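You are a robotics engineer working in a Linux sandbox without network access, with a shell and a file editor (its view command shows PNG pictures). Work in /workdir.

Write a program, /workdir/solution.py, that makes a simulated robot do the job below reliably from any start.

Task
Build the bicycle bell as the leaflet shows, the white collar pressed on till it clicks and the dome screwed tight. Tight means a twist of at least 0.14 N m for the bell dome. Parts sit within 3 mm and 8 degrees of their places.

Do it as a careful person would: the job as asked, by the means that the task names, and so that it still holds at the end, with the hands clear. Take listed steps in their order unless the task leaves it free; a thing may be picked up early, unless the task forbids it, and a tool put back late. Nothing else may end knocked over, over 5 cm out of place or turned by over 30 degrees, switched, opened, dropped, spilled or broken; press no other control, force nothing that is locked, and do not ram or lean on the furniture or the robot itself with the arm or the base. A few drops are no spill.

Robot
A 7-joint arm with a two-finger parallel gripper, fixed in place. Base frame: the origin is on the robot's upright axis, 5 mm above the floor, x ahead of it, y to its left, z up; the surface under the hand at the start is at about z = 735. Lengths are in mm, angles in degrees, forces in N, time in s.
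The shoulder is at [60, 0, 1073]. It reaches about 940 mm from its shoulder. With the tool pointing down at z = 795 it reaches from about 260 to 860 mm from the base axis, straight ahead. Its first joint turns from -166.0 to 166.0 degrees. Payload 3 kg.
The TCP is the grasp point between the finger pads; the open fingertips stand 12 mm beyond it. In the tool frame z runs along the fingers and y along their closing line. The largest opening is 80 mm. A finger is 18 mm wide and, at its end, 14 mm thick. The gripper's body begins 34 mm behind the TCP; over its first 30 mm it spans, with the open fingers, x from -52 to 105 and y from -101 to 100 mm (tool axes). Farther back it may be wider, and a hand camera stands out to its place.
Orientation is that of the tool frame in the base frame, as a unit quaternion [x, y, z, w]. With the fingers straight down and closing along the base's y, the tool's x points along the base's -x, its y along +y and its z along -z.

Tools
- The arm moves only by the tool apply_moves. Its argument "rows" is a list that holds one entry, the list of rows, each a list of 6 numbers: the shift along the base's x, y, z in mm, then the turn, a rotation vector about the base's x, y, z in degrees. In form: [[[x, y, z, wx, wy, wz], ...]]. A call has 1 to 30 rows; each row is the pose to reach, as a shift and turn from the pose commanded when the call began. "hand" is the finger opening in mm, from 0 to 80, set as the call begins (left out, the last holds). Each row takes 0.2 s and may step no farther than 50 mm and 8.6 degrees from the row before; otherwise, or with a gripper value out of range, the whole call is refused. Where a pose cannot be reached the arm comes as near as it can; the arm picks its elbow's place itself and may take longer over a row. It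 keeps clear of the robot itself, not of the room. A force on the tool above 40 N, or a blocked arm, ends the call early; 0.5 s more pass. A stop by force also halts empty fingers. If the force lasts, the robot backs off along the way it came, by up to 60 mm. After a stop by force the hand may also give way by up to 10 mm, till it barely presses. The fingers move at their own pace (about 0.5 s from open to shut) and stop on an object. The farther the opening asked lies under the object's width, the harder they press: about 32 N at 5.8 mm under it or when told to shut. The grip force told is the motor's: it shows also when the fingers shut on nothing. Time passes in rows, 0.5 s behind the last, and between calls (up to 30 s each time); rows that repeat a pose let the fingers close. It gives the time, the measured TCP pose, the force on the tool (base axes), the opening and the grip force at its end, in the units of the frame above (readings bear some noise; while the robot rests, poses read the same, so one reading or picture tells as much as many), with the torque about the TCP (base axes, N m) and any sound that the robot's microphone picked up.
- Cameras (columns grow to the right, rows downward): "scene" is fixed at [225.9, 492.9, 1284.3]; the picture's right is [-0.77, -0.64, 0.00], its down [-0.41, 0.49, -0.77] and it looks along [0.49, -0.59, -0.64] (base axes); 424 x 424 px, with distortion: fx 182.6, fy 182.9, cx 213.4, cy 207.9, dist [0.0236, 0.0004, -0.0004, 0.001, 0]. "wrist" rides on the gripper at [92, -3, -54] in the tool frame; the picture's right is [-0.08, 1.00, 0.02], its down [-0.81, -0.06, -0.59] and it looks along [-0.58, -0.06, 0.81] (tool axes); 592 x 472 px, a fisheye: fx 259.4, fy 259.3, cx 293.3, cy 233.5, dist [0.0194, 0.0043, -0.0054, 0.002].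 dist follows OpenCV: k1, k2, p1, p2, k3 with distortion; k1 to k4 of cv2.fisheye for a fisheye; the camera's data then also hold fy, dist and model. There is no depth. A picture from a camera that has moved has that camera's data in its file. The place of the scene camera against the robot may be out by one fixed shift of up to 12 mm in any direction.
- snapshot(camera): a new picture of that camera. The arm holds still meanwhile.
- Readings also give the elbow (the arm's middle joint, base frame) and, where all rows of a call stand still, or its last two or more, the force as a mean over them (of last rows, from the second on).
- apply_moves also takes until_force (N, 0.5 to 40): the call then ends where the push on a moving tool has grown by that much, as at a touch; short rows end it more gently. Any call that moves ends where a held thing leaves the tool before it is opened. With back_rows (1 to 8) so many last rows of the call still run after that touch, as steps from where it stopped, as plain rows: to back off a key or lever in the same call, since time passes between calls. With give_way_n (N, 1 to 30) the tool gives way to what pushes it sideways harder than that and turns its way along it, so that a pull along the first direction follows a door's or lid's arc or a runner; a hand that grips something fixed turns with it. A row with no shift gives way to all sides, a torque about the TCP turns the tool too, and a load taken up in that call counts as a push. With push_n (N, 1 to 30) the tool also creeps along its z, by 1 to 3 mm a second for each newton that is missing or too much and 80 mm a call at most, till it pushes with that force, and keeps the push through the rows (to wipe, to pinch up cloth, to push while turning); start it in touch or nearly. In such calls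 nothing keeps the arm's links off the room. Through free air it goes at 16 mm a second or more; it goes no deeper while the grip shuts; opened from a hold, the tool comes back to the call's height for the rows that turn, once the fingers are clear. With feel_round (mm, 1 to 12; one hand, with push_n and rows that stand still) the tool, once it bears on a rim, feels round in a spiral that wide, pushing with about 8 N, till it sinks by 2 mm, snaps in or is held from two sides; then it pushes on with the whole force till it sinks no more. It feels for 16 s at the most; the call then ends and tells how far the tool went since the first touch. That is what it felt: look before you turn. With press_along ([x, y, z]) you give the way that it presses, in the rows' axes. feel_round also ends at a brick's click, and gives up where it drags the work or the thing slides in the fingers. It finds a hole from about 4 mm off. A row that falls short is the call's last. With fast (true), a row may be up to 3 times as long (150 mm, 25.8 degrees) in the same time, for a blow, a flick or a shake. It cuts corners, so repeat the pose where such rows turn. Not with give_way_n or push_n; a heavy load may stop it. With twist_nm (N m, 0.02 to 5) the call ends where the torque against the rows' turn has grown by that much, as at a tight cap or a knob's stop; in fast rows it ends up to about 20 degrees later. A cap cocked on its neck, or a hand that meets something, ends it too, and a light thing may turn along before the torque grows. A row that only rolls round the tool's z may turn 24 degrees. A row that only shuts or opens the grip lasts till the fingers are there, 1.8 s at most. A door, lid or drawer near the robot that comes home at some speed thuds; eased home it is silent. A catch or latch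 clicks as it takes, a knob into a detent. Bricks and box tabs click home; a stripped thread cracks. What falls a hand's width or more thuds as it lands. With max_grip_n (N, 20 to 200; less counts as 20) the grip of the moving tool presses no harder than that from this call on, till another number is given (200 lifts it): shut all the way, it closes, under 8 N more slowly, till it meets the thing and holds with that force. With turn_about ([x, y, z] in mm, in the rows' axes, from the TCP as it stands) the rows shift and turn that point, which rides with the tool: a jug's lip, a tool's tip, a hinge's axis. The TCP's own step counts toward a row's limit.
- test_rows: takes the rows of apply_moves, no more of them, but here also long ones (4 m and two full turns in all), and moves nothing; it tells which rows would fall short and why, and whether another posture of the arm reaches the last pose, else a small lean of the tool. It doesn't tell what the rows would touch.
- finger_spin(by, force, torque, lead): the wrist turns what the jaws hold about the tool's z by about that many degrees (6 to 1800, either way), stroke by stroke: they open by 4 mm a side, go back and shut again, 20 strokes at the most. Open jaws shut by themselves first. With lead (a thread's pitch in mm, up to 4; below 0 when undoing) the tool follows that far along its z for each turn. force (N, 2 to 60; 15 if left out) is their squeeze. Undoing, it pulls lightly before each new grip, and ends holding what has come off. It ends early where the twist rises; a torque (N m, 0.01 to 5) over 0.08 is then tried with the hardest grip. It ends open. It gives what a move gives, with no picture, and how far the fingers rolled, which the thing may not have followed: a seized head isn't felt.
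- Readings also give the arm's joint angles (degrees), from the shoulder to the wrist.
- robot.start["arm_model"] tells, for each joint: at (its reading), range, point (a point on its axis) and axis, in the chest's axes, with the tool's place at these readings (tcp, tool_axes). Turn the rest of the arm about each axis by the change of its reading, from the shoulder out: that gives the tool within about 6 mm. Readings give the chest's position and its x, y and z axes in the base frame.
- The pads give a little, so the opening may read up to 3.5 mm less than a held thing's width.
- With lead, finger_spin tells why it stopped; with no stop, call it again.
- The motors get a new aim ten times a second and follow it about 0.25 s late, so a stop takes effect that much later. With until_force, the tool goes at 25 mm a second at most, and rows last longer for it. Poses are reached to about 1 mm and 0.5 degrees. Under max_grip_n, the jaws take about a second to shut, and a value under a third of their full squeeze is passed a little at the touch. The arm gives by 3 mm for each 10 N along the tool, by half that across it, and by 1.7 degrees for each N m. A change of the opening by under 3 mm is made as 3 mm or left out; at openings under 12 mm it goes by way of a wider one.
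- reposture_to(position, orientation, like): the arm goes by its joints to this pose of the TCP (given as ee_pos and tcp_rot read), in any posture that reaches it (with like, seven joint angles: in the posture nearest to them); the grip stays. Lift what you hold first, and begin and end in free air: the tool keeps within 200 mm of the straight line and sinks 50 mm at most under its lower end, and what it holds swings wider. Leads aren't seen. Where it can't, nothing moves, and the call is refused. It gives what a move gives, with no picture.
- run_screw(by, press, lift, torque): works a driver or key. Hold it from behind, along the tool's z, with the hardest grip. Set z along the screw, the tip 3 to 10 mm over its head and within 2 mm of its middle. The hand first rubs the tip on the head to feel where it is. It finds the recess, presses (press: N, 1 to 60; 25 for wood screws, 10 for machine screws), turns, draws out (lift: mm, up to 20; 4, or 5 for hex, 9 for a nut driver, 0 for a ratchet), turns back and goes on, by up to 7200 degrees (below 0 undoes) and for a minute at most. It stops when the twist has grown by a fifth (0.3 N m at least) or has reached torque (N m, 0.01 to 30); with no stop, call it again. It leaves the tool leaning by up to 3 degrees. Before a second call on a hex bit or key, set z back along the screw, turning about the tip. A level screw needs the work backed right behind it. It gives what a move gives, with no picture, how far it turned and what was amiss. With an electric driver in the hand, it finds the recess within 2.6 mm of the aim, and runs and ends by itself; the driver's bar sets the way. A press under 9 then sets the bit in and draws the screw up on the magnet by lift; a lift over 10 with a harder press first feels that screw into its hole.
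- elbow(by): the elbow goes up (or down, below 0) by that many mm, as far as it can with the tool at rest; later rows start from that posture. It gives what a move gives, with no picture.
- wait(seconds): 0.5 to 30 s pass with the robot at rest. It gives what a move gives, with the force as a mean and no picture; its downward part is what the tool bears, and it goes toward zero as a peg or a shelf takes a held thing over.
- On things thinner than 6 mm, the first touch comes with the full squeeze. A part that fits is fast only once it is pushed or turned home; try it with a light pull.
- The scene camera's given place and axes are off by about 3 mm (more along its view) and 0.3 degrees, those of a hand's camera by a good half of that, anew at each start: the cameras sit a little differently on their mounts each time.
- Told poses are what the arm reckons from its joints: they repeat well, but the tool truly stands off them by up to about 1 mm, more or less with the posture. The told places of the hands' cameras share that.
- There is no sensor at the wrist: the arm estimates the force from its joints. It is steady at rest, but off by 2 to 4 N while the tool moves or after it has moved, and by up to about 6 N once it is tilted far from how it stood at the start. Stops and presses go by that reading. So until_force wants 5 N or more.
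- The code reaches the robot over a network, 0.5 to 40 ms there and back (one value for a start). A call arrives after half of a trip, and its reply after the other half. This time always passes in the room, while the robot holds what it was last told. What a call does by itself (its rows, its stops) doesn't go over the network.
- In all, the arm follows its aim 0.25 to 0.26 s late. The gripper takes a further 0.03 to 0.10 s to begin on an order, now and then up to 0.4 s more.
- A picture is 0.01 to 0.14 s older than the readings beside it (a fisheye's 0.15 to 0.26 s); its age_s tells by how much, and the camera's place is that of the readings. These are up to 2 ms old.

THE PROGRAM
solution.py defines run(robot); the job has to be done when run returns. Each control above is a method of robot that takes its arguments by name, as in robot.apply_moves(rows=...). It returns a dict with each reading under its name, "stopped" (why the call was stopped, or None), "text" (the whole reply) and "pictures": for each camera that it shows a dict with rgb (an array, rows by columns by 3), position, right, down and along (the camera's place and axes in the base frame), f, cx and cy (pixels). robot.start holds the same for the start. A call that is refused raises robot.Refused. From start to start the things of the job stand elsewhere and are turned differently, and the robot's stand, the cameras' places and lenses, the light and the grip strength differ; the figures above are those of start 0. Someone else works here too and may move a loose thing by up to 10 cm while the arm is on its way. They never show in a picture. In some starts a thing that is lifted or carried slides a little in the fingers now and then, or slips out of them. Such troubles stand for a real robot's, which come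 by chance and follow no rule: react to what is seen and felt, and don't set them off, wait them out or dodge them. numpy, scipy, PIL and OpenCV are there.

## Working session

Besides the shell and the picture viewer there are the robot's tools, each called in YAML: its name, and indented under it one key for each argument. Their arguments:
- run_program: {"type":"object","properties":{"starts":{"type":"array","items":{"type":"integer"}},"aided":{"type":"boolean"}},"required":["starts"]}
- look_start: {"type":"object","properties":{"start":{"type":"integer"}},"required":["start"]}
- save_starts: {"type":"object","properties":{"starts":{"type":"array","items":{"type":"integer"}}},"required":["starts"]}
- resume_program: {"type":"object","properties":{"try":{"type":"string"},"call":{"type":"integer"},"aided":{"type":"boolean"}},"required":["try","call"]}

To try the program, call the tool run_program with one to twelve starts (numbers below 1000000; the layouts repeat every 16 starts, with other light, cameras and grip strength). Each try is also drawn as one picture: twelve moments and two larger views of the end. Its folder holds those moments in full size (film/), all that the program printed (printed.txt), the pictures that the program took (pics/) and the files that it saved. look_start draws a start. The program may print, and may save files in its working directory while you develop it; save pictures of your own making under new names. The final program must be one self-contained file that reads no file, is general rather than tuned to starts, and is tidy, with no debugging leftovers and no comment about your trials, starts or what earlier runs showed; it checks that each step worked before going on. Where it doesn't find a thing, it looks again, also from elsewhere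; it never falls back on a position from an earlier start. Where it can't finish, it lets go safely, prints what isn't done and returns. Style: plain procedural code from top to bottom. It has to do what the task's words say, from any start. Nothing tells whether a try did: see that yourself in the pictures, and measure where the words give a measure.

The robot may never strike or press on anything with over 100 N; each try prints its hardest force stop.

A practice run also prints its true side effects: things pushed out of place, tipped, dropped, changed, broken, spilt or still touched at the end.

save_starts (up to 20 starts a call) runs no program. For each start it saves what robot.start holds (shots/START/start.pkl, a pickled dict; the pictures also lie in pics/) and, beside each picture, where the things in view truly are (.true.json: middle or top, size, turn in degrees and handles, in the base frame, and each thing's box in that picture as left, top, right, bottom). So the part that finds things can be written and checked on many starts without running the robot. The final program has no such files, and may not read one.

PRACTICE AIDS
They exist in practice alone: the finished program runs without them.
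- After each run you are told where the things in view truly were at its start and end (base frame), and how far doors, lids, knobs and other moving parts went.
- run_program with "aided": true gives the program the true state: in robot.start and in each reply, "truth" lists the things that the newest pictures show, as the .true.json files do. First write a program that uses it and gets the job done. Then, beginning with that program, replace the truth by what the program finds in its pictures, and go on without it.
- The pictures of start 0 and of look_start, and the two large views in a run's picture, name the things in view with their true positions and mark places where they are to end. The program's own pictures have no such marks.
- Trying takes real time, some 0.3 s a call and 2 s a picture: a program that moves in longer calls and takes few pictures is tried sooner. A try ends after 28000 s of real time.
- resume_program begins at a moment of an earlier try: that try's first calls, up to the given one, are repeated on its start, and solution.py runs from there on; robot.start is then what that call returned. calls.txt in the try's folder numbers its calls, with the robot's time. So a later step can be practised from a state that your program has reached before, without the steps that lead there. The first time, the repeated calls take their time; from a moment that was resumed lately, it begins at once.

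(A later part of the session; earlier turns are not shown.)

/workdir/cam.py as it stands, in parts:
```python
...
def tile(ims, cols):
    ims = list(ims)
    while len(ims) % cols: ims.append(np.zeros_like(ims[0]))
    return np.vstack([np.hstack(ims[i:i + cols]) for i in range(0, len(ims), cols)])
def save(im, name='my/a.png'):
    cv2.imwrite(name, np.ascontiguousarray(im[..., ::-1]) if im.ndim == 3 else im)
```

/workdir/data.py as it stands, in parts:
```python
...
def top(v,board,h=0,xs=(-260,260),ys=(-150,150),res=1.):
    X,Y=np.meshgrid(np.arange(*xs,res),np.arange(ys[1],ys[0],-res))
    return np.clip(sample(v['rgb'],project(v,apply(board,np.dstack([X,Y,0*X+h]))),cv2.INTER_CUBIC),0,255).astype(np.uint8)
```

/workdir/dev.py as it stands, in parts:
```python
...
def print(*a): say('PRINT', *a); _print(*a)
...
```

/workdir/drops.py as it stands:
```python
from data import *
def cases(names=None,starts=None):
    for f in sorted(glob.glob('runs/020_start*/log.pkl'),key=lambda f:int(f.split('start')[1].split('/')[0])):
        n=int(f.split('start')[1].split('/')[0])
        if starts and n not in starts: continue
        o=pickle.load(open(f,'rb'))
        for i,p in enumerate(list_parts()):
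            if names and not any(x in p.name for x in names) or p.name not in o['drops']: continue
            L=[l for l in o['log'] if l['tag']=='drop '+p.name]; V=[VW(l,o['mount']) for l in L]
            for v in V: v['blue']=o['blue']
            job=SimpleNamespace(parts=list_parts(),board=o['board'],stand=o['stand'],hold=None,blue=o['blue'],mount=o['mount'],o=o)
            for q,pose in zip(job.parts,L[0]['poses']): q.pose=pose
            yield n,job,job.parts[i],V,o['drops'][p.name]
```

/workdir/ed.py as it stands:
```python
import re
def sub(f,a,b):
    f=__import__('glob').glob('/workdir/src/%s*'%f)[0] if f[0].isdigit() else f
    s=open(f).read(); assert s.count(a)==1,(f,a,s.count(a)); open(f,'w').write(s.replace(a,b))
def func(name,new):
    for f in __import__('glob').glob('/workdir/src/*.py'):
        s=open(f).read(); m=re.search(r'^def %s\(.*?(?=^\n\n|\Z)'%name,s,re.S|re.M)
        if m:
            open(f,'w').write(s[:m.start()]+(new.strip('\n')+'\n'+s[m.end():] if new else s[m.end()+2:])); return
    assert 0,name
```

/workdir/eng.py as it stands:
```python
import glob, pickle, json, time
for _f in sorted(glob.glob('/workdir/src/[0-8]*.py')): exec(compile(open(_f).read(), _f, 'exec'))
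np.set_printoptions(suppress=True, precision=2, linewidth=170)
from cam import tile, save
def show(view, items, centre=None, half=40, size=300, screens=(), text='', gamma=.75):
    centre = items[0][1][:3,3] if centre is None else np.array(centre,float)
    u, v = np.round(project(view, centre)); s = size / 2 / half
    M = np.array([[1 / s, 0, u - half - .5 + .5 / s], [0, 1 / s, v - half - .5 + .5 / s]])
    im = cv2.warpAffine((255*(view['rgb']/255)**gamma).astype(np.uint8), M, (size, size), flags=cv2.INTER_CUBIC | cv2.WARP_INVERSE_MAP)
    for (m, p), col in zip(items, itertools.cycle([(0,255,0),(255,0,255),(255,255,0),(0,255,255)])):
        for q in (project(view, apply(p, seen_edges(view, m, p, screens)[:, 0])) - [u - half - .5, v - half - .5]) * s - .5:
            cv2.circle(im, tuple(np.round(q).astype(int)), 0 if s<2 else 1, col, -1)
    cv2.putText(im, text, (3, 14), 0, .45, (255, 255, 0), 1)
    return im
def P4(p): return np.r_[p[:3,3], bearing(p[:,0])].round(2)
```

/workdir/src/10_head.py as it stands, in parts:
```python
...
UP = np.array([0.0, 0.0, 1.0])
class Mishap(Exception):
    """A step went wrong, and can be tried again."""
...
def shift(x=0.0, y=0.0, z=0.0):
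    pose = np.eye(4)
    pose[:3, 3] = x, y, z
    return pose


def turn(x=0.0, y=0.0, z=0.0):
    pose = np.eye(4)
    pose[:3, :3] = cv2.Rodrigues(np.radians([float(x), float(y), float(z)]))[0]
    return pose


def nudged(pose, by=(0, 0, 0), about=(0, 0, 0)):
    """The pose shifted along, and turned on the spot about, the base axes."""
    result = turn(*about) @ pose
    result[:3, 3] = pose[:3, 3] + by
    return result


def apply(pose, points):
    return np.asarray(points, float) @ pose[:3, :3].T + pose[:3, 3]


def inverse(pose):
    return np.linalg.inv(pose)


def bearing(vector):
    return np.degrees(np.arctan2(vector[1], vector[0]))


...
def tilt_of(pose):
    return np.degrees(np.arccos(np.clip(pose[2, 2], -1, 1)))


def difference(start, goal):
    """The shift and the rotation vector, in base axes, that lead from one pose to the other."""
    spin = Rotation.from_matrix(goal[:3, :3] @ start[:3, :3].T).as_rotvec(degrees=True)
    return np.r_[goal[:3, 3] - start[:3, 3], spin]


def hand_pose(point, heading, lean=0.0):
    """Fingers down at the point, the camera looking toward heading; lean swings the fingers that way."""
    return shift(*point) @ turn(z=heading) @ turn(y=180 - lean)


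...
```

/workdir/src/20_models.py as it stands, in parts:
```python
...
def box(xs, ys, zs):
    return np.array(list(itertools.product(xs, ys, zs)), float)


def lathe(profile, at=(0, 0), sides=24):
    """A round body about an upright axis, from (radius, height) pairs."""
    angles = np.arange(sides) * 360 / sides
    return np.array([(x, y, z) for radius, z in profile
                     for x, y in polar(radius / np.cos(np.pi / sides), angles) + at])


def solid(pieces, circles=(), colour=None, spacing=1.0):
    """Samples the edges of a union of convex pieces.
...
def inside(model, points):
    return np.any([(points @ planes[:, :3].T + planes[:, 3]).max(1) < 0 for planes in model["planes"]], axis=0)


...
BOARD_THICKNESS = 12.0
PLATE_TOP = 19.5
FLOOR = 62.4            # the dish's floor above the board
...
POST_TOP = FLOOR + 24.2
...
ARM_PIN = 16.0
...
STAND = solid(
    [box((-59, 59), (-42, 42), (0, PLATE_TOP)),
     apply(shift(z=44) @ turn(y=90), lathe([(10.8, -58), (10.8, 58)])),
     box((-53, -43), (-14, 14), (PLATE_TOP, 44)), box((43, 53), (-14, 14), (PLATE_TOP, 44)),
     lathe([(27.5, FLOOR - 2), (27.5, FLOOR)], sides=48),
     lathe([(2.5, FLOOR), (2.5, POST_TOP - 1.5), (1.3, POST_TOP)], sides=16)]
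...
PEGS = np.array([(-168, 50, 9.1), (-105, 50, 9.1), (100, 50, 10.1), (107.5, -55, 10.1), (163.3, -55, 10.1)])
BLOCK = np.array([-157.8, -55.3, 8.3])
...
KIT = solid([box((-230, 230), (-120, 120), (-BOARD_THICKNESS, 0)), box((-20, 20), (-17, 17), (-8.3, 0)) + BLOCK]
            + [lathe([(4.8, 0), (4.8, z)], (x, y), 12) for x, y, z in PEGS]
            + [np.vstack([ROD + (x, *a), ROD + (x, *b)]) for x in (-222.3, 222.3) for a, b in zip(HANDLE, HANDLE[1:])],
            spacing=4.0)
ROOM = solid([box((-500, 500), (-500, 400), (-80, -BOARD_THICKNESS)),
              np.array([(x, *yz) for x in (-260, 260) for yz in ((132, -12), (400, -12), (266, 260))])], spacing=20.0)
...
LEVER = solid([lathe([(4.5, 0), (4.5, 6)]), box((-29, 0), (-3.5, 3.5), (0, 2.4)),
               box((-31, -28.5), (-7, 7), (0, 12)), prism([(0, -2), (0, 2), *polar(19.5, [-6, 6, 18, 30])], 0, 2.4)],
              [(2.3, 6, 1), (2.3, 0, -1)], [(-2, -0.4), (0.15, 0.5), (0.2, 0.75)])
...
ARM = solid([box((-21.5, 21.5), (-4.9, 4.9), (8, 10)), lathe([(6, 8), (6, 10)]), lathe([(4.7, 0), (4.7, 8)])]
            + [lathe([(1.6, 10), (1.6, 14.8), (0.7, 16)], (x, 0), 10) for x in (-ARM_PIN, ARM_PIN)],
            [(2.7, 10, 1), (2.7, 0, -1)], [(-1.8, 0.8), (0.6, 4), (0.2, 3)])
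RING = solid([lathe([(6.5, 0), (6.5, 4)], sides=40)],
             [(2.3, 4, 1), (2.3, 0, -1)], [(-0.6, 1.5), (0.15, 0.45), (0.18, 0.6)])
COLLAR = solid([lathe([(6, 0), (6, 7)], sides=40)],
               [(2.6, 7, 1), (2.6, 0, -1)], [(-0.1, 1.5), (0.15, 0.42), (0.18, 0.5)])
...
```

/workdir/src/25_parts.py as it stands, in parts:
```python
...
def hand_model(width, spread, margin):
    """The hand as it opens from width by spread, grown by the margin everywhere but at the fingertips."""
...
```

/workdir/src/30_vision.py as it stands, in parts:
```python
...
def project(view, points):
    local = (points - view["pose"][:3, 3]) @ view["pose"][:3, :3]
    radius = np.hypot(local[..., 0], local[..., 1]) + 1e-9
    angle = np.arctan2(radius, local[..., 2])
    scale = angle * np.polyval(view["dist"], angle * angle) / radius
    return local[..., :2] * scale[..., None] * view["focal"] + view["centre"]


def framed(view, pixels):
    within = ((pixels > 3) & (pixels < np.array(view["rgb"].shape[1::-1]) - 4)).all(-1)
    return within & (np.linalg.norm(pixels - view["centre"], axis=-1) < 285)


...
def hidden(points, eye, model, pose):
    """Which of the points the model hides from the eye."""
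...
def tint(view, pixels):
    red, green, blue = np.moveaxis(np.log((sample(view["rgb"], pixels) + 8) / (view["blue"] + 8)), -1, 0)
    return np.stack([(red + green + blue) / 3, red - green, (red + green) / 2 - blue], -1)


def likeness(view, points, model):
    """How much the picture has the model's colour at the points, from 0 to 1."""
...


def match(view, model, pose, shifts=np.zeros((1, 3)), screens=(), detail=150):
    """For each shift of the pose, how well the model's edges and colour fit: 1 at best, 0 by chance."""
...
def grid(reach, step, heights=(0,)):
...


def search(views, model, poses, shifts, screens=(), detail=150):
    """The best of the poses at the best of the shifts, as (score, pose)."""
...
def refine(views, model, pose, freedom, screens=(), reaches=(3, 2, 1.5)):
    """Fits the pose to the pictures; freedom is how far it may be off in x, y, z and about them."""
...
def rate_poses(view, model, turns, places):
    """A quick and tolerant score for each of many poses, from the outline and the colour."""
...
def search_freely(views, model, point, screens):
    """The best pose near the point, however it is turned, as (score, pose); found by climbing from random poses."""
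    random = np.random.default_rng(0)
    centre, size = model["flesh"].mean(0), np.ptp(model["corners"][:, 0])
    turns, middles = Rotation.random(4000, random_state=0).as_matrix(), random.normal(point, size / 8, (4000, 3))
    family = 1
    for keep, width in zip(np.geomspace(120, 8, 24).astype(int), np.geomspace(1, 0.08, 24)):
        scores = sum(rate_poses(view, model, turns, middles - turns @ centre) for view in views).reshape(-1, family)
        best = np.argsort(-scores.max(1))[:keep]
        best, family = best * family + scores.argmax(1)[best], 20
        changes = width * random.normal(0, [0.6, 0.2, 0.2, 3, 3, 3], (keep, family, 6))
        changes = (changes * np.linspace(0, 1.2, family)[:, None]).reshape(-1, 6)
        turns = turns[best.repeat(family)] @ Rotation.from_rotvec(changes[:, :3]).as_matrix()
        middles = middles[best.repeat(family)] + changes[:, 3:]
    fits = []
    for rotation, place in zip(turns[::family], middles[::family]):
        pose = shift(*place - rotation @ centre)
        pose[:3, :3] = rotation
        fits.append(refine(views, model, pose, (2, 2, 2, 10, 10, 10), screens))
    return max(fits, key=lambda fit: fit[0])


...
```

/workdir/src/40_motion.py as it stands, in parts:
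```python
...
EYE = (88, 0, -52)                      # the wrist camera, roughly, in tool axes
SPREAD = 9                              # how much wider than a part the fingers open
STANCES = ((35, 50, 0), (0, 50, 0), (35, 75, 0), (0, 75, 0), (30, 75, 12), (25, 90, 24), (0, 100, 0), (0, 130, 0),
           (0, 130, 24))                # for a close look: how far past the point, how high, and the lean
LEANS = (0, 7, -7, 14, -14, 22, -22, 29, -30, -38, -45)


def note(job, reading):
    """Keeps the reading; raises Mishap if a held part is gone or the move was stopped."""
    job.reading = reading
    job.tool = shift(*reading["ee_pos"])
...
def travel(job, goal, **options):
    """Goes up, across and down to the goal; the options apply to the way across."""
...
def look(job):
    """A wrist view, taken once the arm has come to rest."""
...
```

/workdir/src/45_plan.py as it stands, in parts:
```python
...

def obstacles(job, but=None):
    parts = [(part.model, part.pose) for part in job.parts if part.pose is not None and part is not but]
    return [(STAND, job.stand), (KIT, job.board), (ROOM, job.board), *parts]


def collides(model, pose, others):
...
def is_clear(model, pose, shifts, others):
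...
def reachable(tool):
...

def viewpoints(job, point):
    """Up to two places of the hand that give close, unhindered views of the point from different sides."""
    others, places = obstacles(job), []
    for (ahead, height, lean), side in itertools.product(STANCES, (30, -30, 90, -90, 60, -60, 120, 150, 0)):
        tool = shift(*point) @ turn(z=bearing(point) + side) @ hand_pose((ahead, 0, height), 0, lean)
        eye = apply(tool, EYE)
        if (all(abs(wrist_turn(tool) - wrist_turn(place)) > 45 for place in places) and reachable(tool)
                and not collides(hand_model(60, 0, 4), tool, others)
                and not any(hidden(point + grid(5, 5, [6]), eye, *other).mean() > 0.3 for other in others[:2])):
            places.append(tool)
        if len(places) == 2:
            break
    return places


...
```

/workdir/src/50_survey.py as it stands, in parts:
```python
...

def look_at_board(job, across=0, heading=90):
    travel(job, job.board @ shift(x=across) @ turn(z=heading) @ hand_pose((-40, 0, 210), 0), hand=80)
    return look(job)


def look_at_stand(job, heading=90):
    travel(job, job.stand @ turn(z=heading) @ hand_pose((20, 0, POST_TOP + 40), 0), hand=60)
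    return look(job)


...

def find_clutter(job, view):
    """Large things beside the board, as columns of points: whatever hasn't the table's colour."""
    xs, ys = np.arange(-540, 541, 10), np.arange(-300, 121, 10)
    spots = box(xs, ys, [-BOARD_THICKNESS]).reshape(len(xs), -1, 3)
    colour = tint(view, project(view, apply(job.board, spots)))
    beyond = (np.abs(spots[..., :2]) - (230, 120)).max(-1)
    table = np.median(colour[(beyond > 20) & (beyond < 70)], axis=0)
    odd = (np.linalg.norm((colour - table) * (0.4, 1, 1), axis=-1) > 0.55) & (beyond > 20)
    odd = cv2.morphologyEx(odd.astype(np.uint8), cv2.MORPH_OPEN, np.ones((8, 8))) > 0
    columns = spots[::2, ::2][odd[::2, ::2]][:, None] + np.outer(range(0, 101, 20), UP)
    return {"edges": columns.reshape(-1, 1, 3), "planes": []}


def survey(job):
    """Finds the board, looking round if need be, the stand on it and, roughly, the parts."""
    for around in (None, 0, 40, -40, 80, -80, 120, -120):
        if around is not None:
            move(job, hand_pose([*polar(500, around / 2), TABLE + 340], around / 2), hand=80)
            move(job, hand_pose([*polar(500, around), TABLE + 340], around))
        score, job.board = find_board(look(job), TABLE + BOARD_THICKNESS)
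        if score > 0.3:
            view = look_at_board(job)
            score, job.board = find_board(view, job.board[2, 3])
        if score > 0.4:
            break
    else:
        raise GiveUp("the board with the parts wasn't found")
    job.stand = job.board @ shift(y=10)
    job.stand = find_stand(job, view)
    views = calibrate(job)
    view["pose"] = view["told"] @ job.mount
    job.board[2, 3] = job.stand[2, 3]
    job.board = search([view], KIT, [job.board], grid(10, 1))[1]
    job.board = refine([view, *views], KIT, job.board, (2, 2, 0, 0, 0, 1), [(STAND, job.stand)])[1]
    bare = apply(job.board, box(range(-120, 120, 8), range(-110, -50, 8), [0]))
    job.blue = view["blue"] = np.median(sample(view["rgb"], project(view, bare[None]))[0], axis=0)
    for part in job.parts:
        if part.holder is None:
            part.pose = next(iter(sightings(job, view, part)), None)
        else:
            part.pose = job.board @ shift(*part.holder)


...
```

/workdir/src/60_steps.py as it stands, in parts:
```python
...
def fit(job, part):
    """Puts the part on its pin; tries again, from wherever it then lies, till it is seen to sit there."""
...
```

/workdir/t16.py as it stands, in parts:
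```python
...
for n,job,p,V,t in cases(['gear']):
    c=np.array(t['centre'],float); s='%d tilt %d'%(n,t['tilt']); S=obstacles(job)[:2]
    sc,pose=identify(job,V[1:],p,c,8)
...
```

View /workdir/my/a.png

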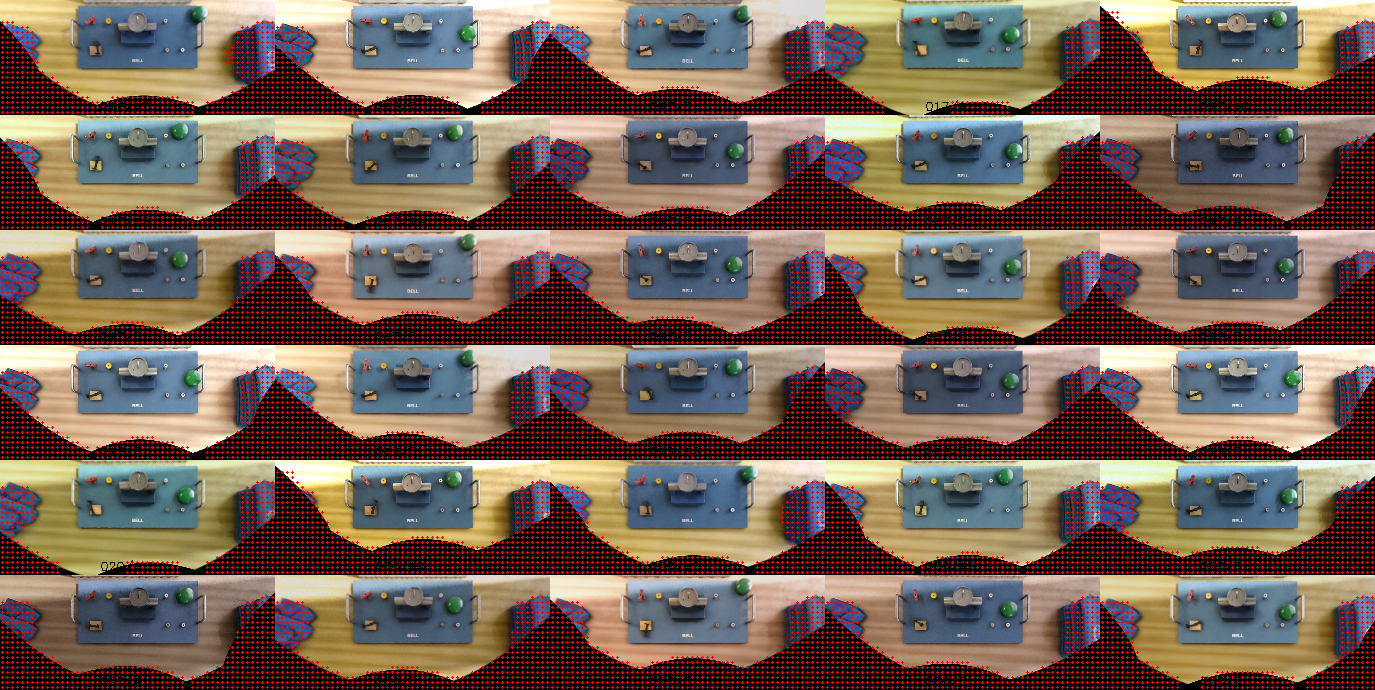

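```bash
cd /workdir && python3 - <<'E'
from ed import *
func('find_clutter','''
def find_clutter(job, view):
    """Large things beside the board, as columns of points: whatever hasn't the table's colour."""
    xs, ys = np.arange(-540, 541, 10), np.arange(-300, 121, 10)
    spots = box(xs, ys, [-BOARD_THICKNESS]).reshape(len(xs), -1, 3)
    pixels = project(view, apply(job.board, spots))
    colour = tint(view, pixels)
    beyond = (np.abs(spots[..., :2]) - (230, 120)).max(-1) * framed(view, pixels)
    table = np.median(colour[(beyond > 20) & (beyond < 70)], axis=0)
    odd = (np.linalg.norm((colour - table) * (0.4, 1, 1), axis=-1) > 0.55) & (beyond > 20)
    odd = cv2.morphologyEx(odd.astype(np.uint8), cv2.MORPH_OPEN, np.ones((7, 7))) > 0
    columns = spots[::2, ::2][odd[::2, ::2]][:, None] + np.outer(range(0, 101, 20), UP)
    return {"edges": columns.reshape(-1, 1, 3), "planes": []}
''')
func('obstacles','''
def obstacles(job, but=None):
    parts = [(part.model, part.pose) for part in job.parts if part.pose is not None and part is not but]
    return [(STAND, job.stand), (KIT, job.board), (ROOM, job.board), (job.clutter, job.board), *parts]
''')
func('look_at_board','''
def over_board(job, x=0, y=-40, height=210, heading=90):
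    return job.board @ hand_pose((x, y, height), heading)


def look_from(job, tool, opening=80):
    travel(job, tool, hand=opening)
    return look(job)
''')
func('look_at_stand','''
def look_at_stand(job, heading=90):
    return look_from(job, job.stand @ turn(z=heading) @ hand_pose((20, 0, POST_TOP + 40), 0), 60)
''')
s=open('src/50_survey.py').read().replace('look_at_board(job)','look_from(job, over_board(job))'); open('src/50_survey.py','w').write(s)
sub('50','''    for part in job.parts:
        if part.holder is None:''','''    job.clutter = find_clutter(job, look_from(job, over_board(job, y=-170, height=300)))
    for part in job.parts:
        if part.holder is None:''')
func('viewpoints','''
def viewpoints(job, point, stances):
    """Yields places of the hand that give close, unhindered views of the point, each from another side."""
    others, turns = obstacles(job), []
    for (ahead, height, lean), side in itertools.product(stances, (30, -30, 90, -90, 60, -60, 120, 150, 0)):
        tool = shift(*point) @ turn(z=bearing(point) + side) @ hand_pose((ahead, 0, height), 0, lean)
        eye = apply(tool, EYE)
        if (all(abs(side - other) > 45 for other in turns) and reachable(tool)
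                and is_clear(hand_model(60, 0, 4), tool, np.outer((0, 30), UP), others)
                and not any(hidden(point + grid(5, 5, [4]), eye, *other).mean() > 0.3 for other in others[:2])):
            turns.append(side)
            yield tool
''')
sub('40','''STANCES = ((35, 50, 0), (0, 50, 0), (35, 75, 0), (0, 75, 0), (30, 75, 12), (25, 90, 24), (0, 100, 0), (0, 130, 0),
           (0, 130, 24))                # for a close look: how far past the point, how high, and the lean
''','')
sub('40','''-38, -45)
''','''-38, -45)
# For close looks: how far the fingers stand past the point, how high over it, and their lean.
STEEP_LOOKS = ((35, 50, 0), (0, 50, 0), (35, 75, 0), (0, 75, 0), (30, 75, 12), (25, 90, 24), (0, 100, 0),
               (-35, 50, 0), (0, 130, 0), (0, 130, 24))
SLANT_LOOKS = ((-15, 30, 0), (-10, 50, 12), (-5, 75, 24), (-40, 55, 0), (-70, 90, 0))
''')
E
cat > src/55_locate.py <<'E'
def lying(part, rest, yaw, spot):
    """The part's pose with its middle over the spot, resting at the spot's height."""
    pose = turn(z=yaw) @ rest
    corners = apply(pose, part.model["corners"])
    return nudged(pose, spot - [*(corners.min(0) + corners.max(0))[:2] / 2, corners[:, 2].min()])


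def middle(part, pose):
    return apply(pose, part.model["flesh"]).mean(0)


def supports(job, eye, point):
    """Where the line of sight through the point passes over faces that a part can lie on, the highest first."""
    faces = [(job.stand @ shift(z=FLOOR), (24, 24), 5), (job.stand @ shift(z=PLATE_TOP), (59, 42), 6),
             (job.board @ shift(*BLOCK), (20, 17), 18), (job.board, (230, 120), 25),
             (job.board @ shift(z=-BOARD_THICKNESS), (900, 900), 0)]
    for face, half, doubt in faces:
        spot = eye + (point - eye) * (eye[2] - face[2, 3] - 5) / (eye[2] - point[2]) - 5 * UP
        beyond = (np.abs(apply(inverse(face), spot)[:2]) - half).max()
        if beyond < doubt:
            yield spot
        if beyond < -doubt:
            return


def has_room(job, part, pose):
    flesh = apply(pose, part.model["flesh"])
    return all(inside(model, apply(inverse(place), flesh)).mean() < 0.15 for model, place in obstacles(job, part))


def identify(job, views, part, point, reach):
    """The best resting pose within reach of the line of sight through the point, as (score, pose)."""
    eye, screens = views[0]["pose"][:3, 3], [(STAND, job.stand)]
    shifts = grid(reach, 1.6 * np.linalg.norm(point - eye) / views[0]["focal"][0])
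    cases = [(spot, rest, shifts, -0.05 * (abs(rest[2, 2]) < 0.999))
             for spot in supports(job, eye, point) for rest in part.rests]
    if part.holder is not None:
        cases += [(peg, part.rests[0], grid(1.5, 0.75), 0.1) for peg in apply(job.board, PEGS)
                  if np.linalg.norm(peg - point) < reach + 12]
    fits = [(0.0, shift(*point))]
    for spot, rest, shifts, bonus in cases:
        period = part.period if abs(rest[2, 2]) > 0.999 else 360
        poses = [lying(part, rest, yaw, spot) for yaw in range(0, period or 1, 8 if part.period else 20)]
        rough = search(views, part.model, poses, shifts, detail=40)[1]
        score, pose = refine(views, part.model, rough, (2, 2, 0, 0, 0, 8 * bool(period)), screens)
        if has_room(job, part, pose):
            fits.append((score + bonus * (score > 0.35), pose))
    return max(fits, key=lambda fit: fit[0])


def measure(job, views, part, point):
    """The part's pose near the point in close views, resting or leaning on something, as (score, pose)."""
    score, pose = identify(job, views, part, point, 5 + np.ptp(part.model["corners"][:, 0]) / 6)
    if len(views) != 2 and score < 0.7:
        screens = obstacles(job)[:2]
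        for free in (refine(views, part.model, pose, (3, 3, 3, 15, 15, 8), screens, (5, 4, 3, 2)),
                     search_freely(views, part.model, point, screens)):
            if free[0] - 0.08 > score and has_room(job, part, nudged(free[1], UP)):
                score, pose = free[0] - 0.08, free[1]
    if part.model is RING or part.model is COLLAR:
        rival = SimpleNamespace(**{**vars(part), "model": COLLAR if part.model is RING else RING})
        if identify(job, views, rival, middle(part, pose), 4)[0] > score + 0.02:
            score = 0
        if tilt_of(pose) > 90:
            pose = pose @ shift(z=part.model["corners"][:, 2].max()) @ turn(x=180)
    return score, pose


def sightings(job, view, part):
    """The poses at which the part may show in a wide view, the likeliest first."""
    cell = 1.5
    xs, ys = np.arange(-420, 420, cell), np.arange(-300, 150, cell)
    ground = apply(job.board, box(xs, ys, [12]).reshape(len(xs), -1, 3))
    share = likeness(view, ground, part.model)
    size = np.ptp(part.model["corners"], axis=0)
    blur = min(size[:2]) / 4 / cell
    blobs = cv2.GaussianBlur(share, (0, 0), blur) - cv2.GaussianBlur(share, (0, 0), 3 * blur)
    blobs[np.abs(xs) > 260] *= 0.7
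    for x, y, _ in job.clutter["edges"][::6, 0]:
        blobs[np.ix_(np.abs(xs - x) < 45, np.abs(ys - y) < 30)] = 0
    peaks = (blobs == cv2.dilate(blobs, np.ones((13, 13)))) & (blobs > max(0.05, 0.3 * blobs.max()))
    points = ground[peaks][np.argsort(-blobs[peaks])]
    eye = view["pose"][:3, 3]
    for other in obstacles(job, part)[4:]:
        points = points[~hidden(points + 0.2 * (points - eye), eye, *other)]
    fits = [identify(job, [view], part, point, 2 + size.max() / 2.5) for point in points[:14 if size.max() < 15 else 6]]
    fits.sort(key=lambda fit: np.linalg.norm(fit[1][:3, 3] - job.board[:3, 3]) / 1500 - fit[0])
    return [pose for score, pose in fits if score > 0.25]


def guesses(job, part):
    """Points where the part may be: where it was last seen, then what looks from ever other places turn up."""
    if part.pose is not None:
        yield middle(part, part.pose)
    for count, place in enumerate([(), (-30, 40, 190, 0), (30, 40, 190, 180), (0, -90, 130), (200, -40), (-180, -40),
                                   (0, -170, 240)]):
        if reachable(over_board(job, *place)):
            for pose in sightings(job, look_from(job, over_board(job, *place)), part)[:3]:
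                yield middle(part, pose)
        if count == 1:
            yield from apply(job.stand, box((-12, 12), (-12, 12), [FLOOR + 7]))


def locate(job, part):
    """Finds the part and measures its pose from two sides, or from three if it isn't plainly on its holder."""
    tried = []
    for point in guesses(job, part):
        if any(np.linalg.norm(point - other) < 5 for other in tried[1:]):
            continue
        tried.append(point)
        places = list(itertools.islice(viewpoints(job, point, STEEP_LOOKS), 2))
        part.pose, views = None, [look_from(job, place, 60) for place in places]
        score, pose = measure(job, views, part, point) if len(views) == 2 else (0, None)
        if score < 0.48 or tilt_of(pose) > 1 or not 7 < pose[2, 3] - job.board[2, 3] < 12:
            views += [look_from(job, place, 60) for place in itertools.islice(viewpoints(job, point, SLANT_LOOKS), 1)]
            score, pose = measure(job, views, part, point) if views else (0, None)
        if score > 0.38:
            part.pose = pose
            return
    raise Mishap("it wasn't found")


E
cat > t17.py <<'E'
from drops import *
import sys
for n,job,p,V,t in cases(sys.argv[1:]):
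    c=np.array(t['centre'],float); t0=time.time(); job.clutter=find_clutter(job,V[0])
    S=sightings(job,V[0],p); d=[round(np.linalg.norm(middle(p,s)-c)) for s in S[:3]]; t1=time.time()
    line='%d %s tilt %d: wide %s'%(n,p.name,t['tilt'],d); ok=d and d[0]<10
    if len(V)>1:
        sc,pose=measure(job,V[1:]+V[1:],p,c)
        e=np.linalg.norm(middle(p,pose)-c); line+=' close %.2f d%.0f t%.0f'%(sc,e,tilt_of(pose))
        ok=ok and sc>.48 and e<5 and abs(tilt_of(pose)-(t['tilt']%180 if 'ring' in p.name or 'col' in p.name else t['tilt']))<8
    if not ok: print(line,'(%.0fs %.0fs)'%(t1-t0,time.time()-t1))
E
export OMP_NUM_THREADS=1 OPENBLAS_NUM_THREADS=1; (python3 t17.py lever dome collar > my/o1 & python3 t17.py gear arm ring > my/o2; wait); sort -k2,2 -s my/o1 my/o2
```

```text
3 collar tilt 180: wide [233] close 0.50 d14 t0 (1s 0s)
8 collar tilt 0: wide [130, 117, 129] close 0.77 d2 t0 (1s 0s)
9 collar tilt 90: wide [191, 200, 6] close 0.64 d1 t86 (1s 5s)
12 collar tilt 90: wide [204, 400, 374] close 0.00 d7 t90 (1s 0s)
13 gear tilt 0: wide [163] close 0.76 d1 t0 (1s 0s)
9 left ring tilt 0: wide [247, 1, 151] close 0.78 d0 t0 (1s 0s)
12 left ring tilt 0: wide [1, 240, 145] close 0.01 d11 t90 (1s 4s)
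13 left ring tilt 180: wide [140, 108, 196] close 0.59 d1 t0 (1s 5s)
1 lever tilt 0: wide [149, 4, 4] close 0.61 d4 t0 (5s 11s)
4 lever tilt 90: wide [78, 112, 63] close 0.47 d4 t92 (7s 8s)
6 lever tilt 0: wide [50, 246, 542] close 0.60 d3 t0 (4s 13s)
9 lever tilt 12: wide [3, 6] close 0.40 d4 t14 (5s 13s)
10 lever tilt 47: wide [7, 8, 95] close 0.46 d4 t43 (6s 16s)
8 right ring tilt 0: wide [123, 202, 117] close 0.56 d2 t0 (1s 4s)
9 right ring tilt 180: wide [187, 1, 246] close 0.60 d0 t0 (1s 4s)
13 right ring tilt 180: wide [230, 1, 144] close 0.77 d0 t0 (1s 0s)
9 striker arm tilt 74: wide [2, 2] close 0.10 d38 t159 (3s 7s)
10 striker arm tilt 74: wide [16, 16, 214] close 0.41 d14 t132 (3s 1s)
12 striker arm tilt 90: wide [1, 1] close 0.33 d2 t76 (3s 7s)
```

```bash
cd /workdir && cat > t18.py <<'E'
from drops import *
for n,job,p,V,t in cases(['lever']):
    c=np.array(t['centre'],float); job.clutter=find_clutter(job,V[0])
    sc,pose=search_freely(V[1:],p.model,c,[])
    F=apply(pose,p.model['flesh'])[None]
    print(n,'%.2f'%sc,*['| %s lk %.2f m %.2f'%(np.median(tint(v,project(v,F))[0],0),likeness(v,F,p.model).mean(),match(v,p.model,pose,grid(2,.5)).max()) for v in V[:2]],job.blue)
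for n,job,p,V,t in cases(['arm'],[12]):
    c=np.array(t['centre'],float); job.clutter=find_clutter(job,V[0])
    for d in (0,1,2,3):
        sc,pose=search_freely(V[1:],p.model,c+d,[]); print(sc,tilt_of(pose),has_room(job,p,nudged(pose,UP)))
E
python3 t18.py
```

```text
1 0.64 | [-0.88  0.31  0.3 ] lk 0.97 m 0.62 | [-0.93  0.37  0.33] lk 0.99 m 0.64 [ 78.49 118.94 129.97]
3 0.60 | [-0.85  0.26  0.28] lk 0.87 m 0.63 | [-0.85  0.27  0.3 ] lk 1.00 m 0.63 [ 70.78 101.08 128.33]
4 0.55 | [-0.94  0.2   0.29] lk 0.94 m 0.41 | [-0.86  0.19  0.28] lk 0.98 m 0.47 [ 65.73  78.68 104.1 ]
5 0.57 | [-0.69  0.41  0.5 ] lk 0.95 m 0.54 | [-1.02  0.31  0.33] lk 0.99 m 0.58 [ 72.04  90.86 111.03]
6 0.61 | [-0.71  0.3   0.38] lk 0.86 m 0.50 | [-1.02  0.28  0.33] lk 0.96 m 0.58 [102.36 119.41 136.14]
8 0.68 | [-0.72  0.31  0.43] lk 0.98 m 0.56 | [-0.82  0.29  0.41] lk 0.97 m 0.70 [ 74.    94.45 121.39]
9 0.48 | [-0.92  0.24  0.24] lk 0.96 m 0.53 | [-1.14  0.26  0.27] lk 1.00 m 0.50 [ 95.57 122.04 140.93]
10 0.55 | [-0.8   0.32  0.32] lk 0.99 m 0.55 | [-0.79  0.32  0.29] lk 0.98 m 0.55 [ 72.38  98.   115.25]
12 0.60 | [-0.72  0.42  0.5 ] lk 0.97 m 0.52 | [-0.74  0.34  0.37] lk 0.99 m 0.62 [ 69.9   98.72 129.6 ]
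13 0.57 | [-1.27  0.21  0.28] lk 0.83 m 0.64 | [-1.23  0.24  0.3 ] lk 0.94 m 0.59 [ 91.47 126.11 141.22]
0.42838283622050305 104.90004444807629 True
0.5645950225934224 91.83702997452927 True
0.44273262453341056 105.15315614793553 True
0.4898058243770278 93.00577743526948 True
```

```bash
cd /workdir && cat > t18.py <<'E'
from drops import *
ims=[]
for n,job,p,V,t in list(cases(['lever'],[1,4,6]))+list(cases(['collar'],[9])):
    xs, ys = np.arange(-300, 300, 1), np.arange(150, -150, -1)
    ground = apply(job.board, box(xs, ys, [12]).reshape(len(xs), -1, 3))
    s=likeness(V[0],ground,p.model).T
    ims+=[top(V[0],job.board,12,(-300,300)),np.dstack([s*255]*3).astype(np.uint8)]
save(tile(ims,2))
E
python3 t18.py
```

```text
(no output)
```

View /workdir/my/a.png

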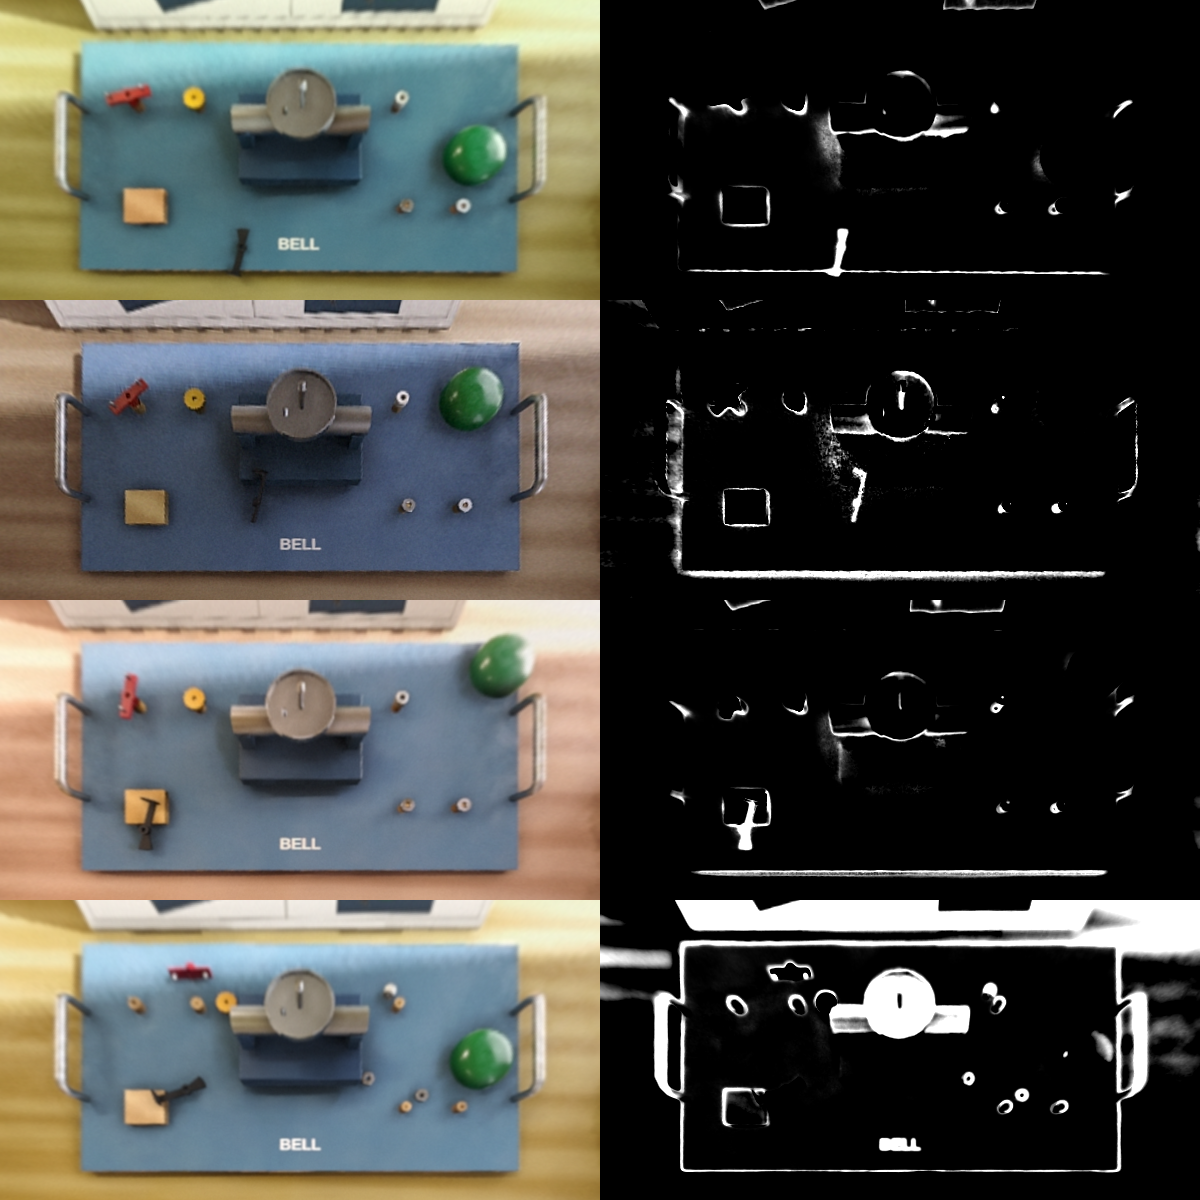

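```bash
cd /workdir && python3 - <<'E'
from ed import *
func('sightings','''
def novelty(view, earlier, ground):
    """How much the ground has changed between two views from the same place, from 0 to 1."""
    if np.linalg.norm(difference(view["pose"], earlier["pose"])) > 10:
        return 0.0
    now, then = (cv2.blur(tint(one, project(one, ground)), (3, 3)) for one in (view, earlier))
    now -= np.median(now - then, axis=(0, 1))
    near = np.ones((3, 3))
    return np.clip(np.maximum(now - cv2.dilate(then, near), cv2.erode(then, near) - now).max(-1) / 0.1 - 0.7, 0, 1)


def sightings(job, view, part):
    """The poses at which the part may show in a wide view, the likeliest first."""
    cell, eye = 1.5, view["pose"][:3, 3]
    xs, ys = np.arange(-420, 420, cell), np.arange(-300, 150, cell)
    ground = apply(job.board, box(xs, ys, [12]).reshape(len(xs), -1, 3))
    share = likeness(view, ground, part.model)
    size = np.ptp(part.model["corners"], axis=0)
    blur = min(size[:2]) / 4 / cell
    fresh = cv2.GaussianBlur(share * novelty(view, job.first_view, ground), (0, 0), blur)
    for line in (np.ones((1, 61)), np.ones((61, 1))):
        share -= cv2.morphologyEx(share, cv2.MORPH_OPEN, line)
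    blobs = cv2.GaussianBlur(share, (0, 0), blur) - cv2.GaussianBlur(share, (0, 0), 3 * blur) + 2 * fresh
    for x, y, _ in job.clutter["edges"][::6, 0]:
        blobs[np.ix_(np.abs(xs - x) < 45, np.abs(ys - y) < 30)] = 0
    peaks = (blobs == cv2.dilate(blobs, np.ones((13, 13)))) & (blobs > max(0.05, 0.2 * blobs.max()))
    order = np.argsort(-blobs[peaks])
    fits = []
    for point, bonus in zip(ground[peaks][order], np.minimum(fresh[peaks][order], 0.3)):
        known = any(hidden([point + 0.2 * (point - eye)], eye, *other)[0] for other in obstacles(job, part)[4:])
        if not known and len(fits) < (14 if size.max() < 15 else 5):
            score, pose = identify(job, [view], part, point, 2 + size.max() / 2.5)
            fits.append((score + bonus, pose))
    fits.sort(key=lambda fit: np.linalg.norm(fit[1][:3, 3] - job.board[:3, 3]) / 1500 - fit[0])
    return [pose for score, pose in fits if score > 0.28]
''')
sub('55','(20, 17), 18)','(20, 17), 30)')
sub('50','''    job.clutter = find_clutter''','''    job.first_view = view
    job.clutter = find_clutter''')
sub('30','''    turns, middles = Rotation.random(4000, random_state=0).as_matrix(), random.normal(point, size / 8, (4000, 3))
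    family = 1
    for keep, width in zip(np.geomspace(120, 8, 24).astype(int), np.geomspace(1, 0.08, 24)):''','''    turns, middles = Rotation.random(5000, random_state=0).as_matrix(), random.normal(point, 2 + size / 8, (5000, 3))
    family = 1
    for keep, width in zip(np.geomspace(200, 16, 30).astype(int), np.geomspace(1.2, 0.08, 30)):''')
sub('t17.py',"job.clutter=find_clutter(job,V[0])","job.clutter=find_clutter(job,V[0]); job.first_view=VW([l for l in job.o['log'] if l['tag']=='survey'][1],job.mount); job.first_view['blue']=job.blue")
E
export OMP_NUM_THREADS=1 OPENBLAS_NUM_THREADS=1; (python3 t17.py lever dome collar > my/o1 & python3 t17.py gear arm ring > my/o2; wait); sort -k2,2 -s my/o1 my/o2
```

```text
3 collar tilt 180: wide [18, 64, 233] close 0.50 d14 t0 (1s 0s)
9 collar tilt 90: wide [191, 200, 6] close 0.64 d1 t86 (1s 9s)
12 collar tilt 90: wide [383, 273, 204] close 0.00 d7 t90 (1s 0s)
13 gear tilt 0: wide [158, 11, 131] close 0.76 d1 t0 (1s 0s)
9 left ring tilt 0: wide [247, 1, 40] close 0.78 d0 t0 (1s 0s)
12 left ring tilt 0: wide [1, 240, 49] close 0.01 d11 t90 (1s 8s)
13 left ring tilt 180: wide [140, 1, 196] close 0.59 d1 t0 (1s 10s)
1 lever tilt 0: wide [149, 4, 4] close 0.61 d4 t0 (4s 15s)
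4 lever tilt 90: wide [10, 12, 438] close 0.47 d4 t91 (4s 12s)
9 lever tilt 12: wide [3, 6, 270] close 0.40 d4 t15 (3s 18s)
10 lever tilt 47: wide [7, 8, 97] close 0.47 d4 t42 (6s 20s)
5 right ring tilt 0: wide [234, 1, 292] close 0.73 d1 t0 (1s 0s)
9 right ring tilt 180: wide [187, 1, 246] close 0.60 d0 t0 (1s 9s)
13 right ring tilt 180: wide [230, 1, 63] close 0.77 d0 t0 (1s 0s)
1 striker arm tilt 0: wide [8, 6, 121] close 0.61 d2 t157 (2s 10s)
9 striker arm tilt 74: wide [2] close 0.15 d36 t107 (1s 12s)
10 striker arm tilt 74: wide [16, 16, 214] close 0.41 d14 t132 (3s 2s)
12 striker arm tilt 90: wide [1, 2] close 0.33 d2 t76 (1s 12s)
```

```bash
cd /workdir && cat > t18.py <<'E'
from drops import *
import eng
for n,job,p,V,t in cases(['arm'],[12,1,13]):
    c=np.array(t['centre'],float); job.clutter=find_clutter(job,V[0]); V=V[1:]
    out=[]; f=refine
    def g(*a,**k):
        r=f(*a,**k); out.append((r[0],tilt_of(r[1]),tilt_of(a[2]),np.mean([rate_poses(v,p.model,a[2][None,:3,:3],a[2][None,:3,3]) for v in V]),np.mean([rate_poses(v,p.model,r[1][None,:3,:3],r[1][None,:3,3]) for v in V]),has_room(job,p,nudged(r[1],UP)))); return r
    eng.refine=g
    search_freely(V,p.model,c,obstacles(job)[:2]); eng.refine=f
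    print(n); print(np.array(out).T)
print(len(ARM['edges']),len(LEVER['edges']))
E
python3 t18.py
```

```text
1
[[  0.66   0.63   0.64   0.64   0.65   0.65   0.61   0.65   0.6    0.68   0.61   0.66   0.68   0.69   0.65   0.7 ]
 [ 22.68  23.69  21.24  20.46  20.19  22.91  23.36  22.09  25.54 154.33 153.1   22.4  156.59 156.07  18.67 156.64]
 [ 30.55  31.17  29.13  23.19  22.3   29.54  26.95  32.15  31.48 153.84 152.76  26.99 158.63 154.65  29.28 154.73]
 [  0.98   0.97   0.97   0.96   0.96   0.95   0.94   0.93   0.92   0.92   0.92   0.92   0.92   0.92   0.92   0.92]
 [  0.93   0.92   0.88   0.93   0.93   0.91   0.87   0.91   0.87   0.89   0.89   0.88   0.89   0.88   0.91   0.89]
 [  1.     1.     1.     1.     1.     1.     1.     1.     1.     1.     1.     1.     1.     1.     1.     1.  ]]
12
[[  0.47   0.45   0.46   0.41   0.45   0.47   0.41   0.46   0.34   0.38   0.43   0.4    0.51   0.35   0.4    0.43]
 [105.34 104.77 111.3  107.15 111.53 111.1  111.14 114.56 117.86 113.66 113.61 110.53 110.23 120.48 112.95 102.48]
 [104.76 103.65 114.3  104.5  114.77 115.36 112.45 115.32 112.71 112.14 112.8  114.98 114.22 115.3  112.88 103.03]
 [  0.72   0.72   0.7    0.7    0.7    0.68   0.68   0.68   0.68   0.68   0.67   0.67   0.67   0.67   0.67   0.67]
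 [  0.65   0.65   0.63   0.65   0.59   0.66   0.65   0.65   0.58   0.67   0.65   0.58   0.65   0.62   0.65   0.65]
 [  1.     1.     0.     1.     0.     0.     0.     0.     0.     1.     1.     0.     0.     1.     1.     0.  ]]
13
[[  0.67   0.67   0.67   0.58   0.61   0.62   0.64   0.38   0.46   0.52   0.55   0.52   0.44   0.48   0.5    0.41]
 [132.58 132.44 132.74 132.33 131.49 133.76 132.02 171.46 130.41  34.95 131.78  33.54 169.05  29.26  27.75 168.6 ]
 [133.45 133.72 133.85 132.72 132.86 131.5  133.33 168.73 131.4   36.61 131.93  35.21 165.93  22.46  18.87 169.24]
 [  0.84   0.83   0.83   0.8    0.79   0.77   0.77   0.77   0.76   0.75   0.74   0.73   0.72   0.72   0.72   0.72]
 [  0.84   0.84   0.84   0.78   0.79   0.76   0.78   0.72   0.75   0.72   0.76   0.72   0.68   0.68   0.7    0.72]
 [  1.     1.     1.     1.     1.     1.     1.     1.     0.     1.     1.     1.     1.     1.     1.     1.  ]]
684 491
```

```bash
cd /workdir && cat > t18.py <<'E'
from drops import *
def A(w=4.9,lo=8,h=4.7,L=21.5,d=6):
    return solid([box((-L, L), (-w, w), (lo, 10)), lathe([(d, lo), (d, 10)]), lathe([(h, 0), (h, lo)])]+ [lathe([(1.6, 10), (1.6, 14.8), (0.7, 16)], (x, 0), 10) for x in (-ARM_PIN, ARM_PIN)],[(2.7, 10, 1), (2.7, 0, -1)], ARM['colour'])
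C=[]; ims=[]
for n,job,p,V,t in cases(['arm'],[1,3,4,5,6,8,12,13]):
    c=np.array(t['centre'],float); job.clutter=find_clutter(job,V[0]); V=V[1:]; p.rests=[turn(x=t['tilt'])]; job.parts=[p]
    sc,pose=search(V,ARM,[lying(p,p.rests[0],y,np.r_[c[:2],t['foot_top_z'][0]]) for y in range(0,360,4)],grid(3,.5,(-1,0,1)))
    sc,pose=refine(V,ARM,pose,(2,2,2,0,0,5)); C.append((V,pose))
    if n in (1,8,12,13): ims+=[show(v,[(ARM,pose)],c,65,380) for v in V]
save(tile(ims,4))
for k in [{},dict(w=4.5),dict(w=4.2),dict(w=3.9),dict(w=4.2,lo=7.2),dict(w=4.2,lo=6.6),dict(w=4.5,lo=7.2),dict(w=4.2,h=4.2),dict(w=4.2,d=5.6)]:
    m=A(**k); s=np.array([refine(V,m,pose,(2,2,2,0,0,5))[0] for V,pose in C]); print(k,s,s.mean().round(3))
E
python3 t18.py
```

```text
{} [0.7  0.68 0.71 0.7  0.73 0.73 0.55 0.49] 0.66
{'w': 4.5} [0.66 0.64 0.67 0.67 0.68 0.66 0.56 0.46] 0.625
{'w': 4.2} [0.64 0.65 0.64 0.62 0.64 0.63 0.54 0.4 ] 0.596
{'w': 3.9} [0.59 0.57 0.55 0.56 0.57 0.56 0.53 0.36] 0.537
{'w': 4.2, 'lo': 7.2} [0.63 0.66 0.64 0.62 0.65 0.64 0.59 0.45] 0.611
{'w': 4.2, 'lo': 6.6} [0.64 0.62 0.65 0.62 0.66 0.63 0.57 0.48] 0.61
{'w': 4.5, 'lo': 7.2} [0.67 0.62 0.67 0.65 0.68 0.66 0.59 0.49] 0.627
{'w': 4.2, 'h': 4.2} [0.64 0.6  0.64 0.63 0.64 0.63 0.54 0.43] 0.594
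{'w': 4.2, 'd': 5.6} [0.64 0.65 0.63 0.62 0.63 0.62 0.57 0.4 ] 0.596
```

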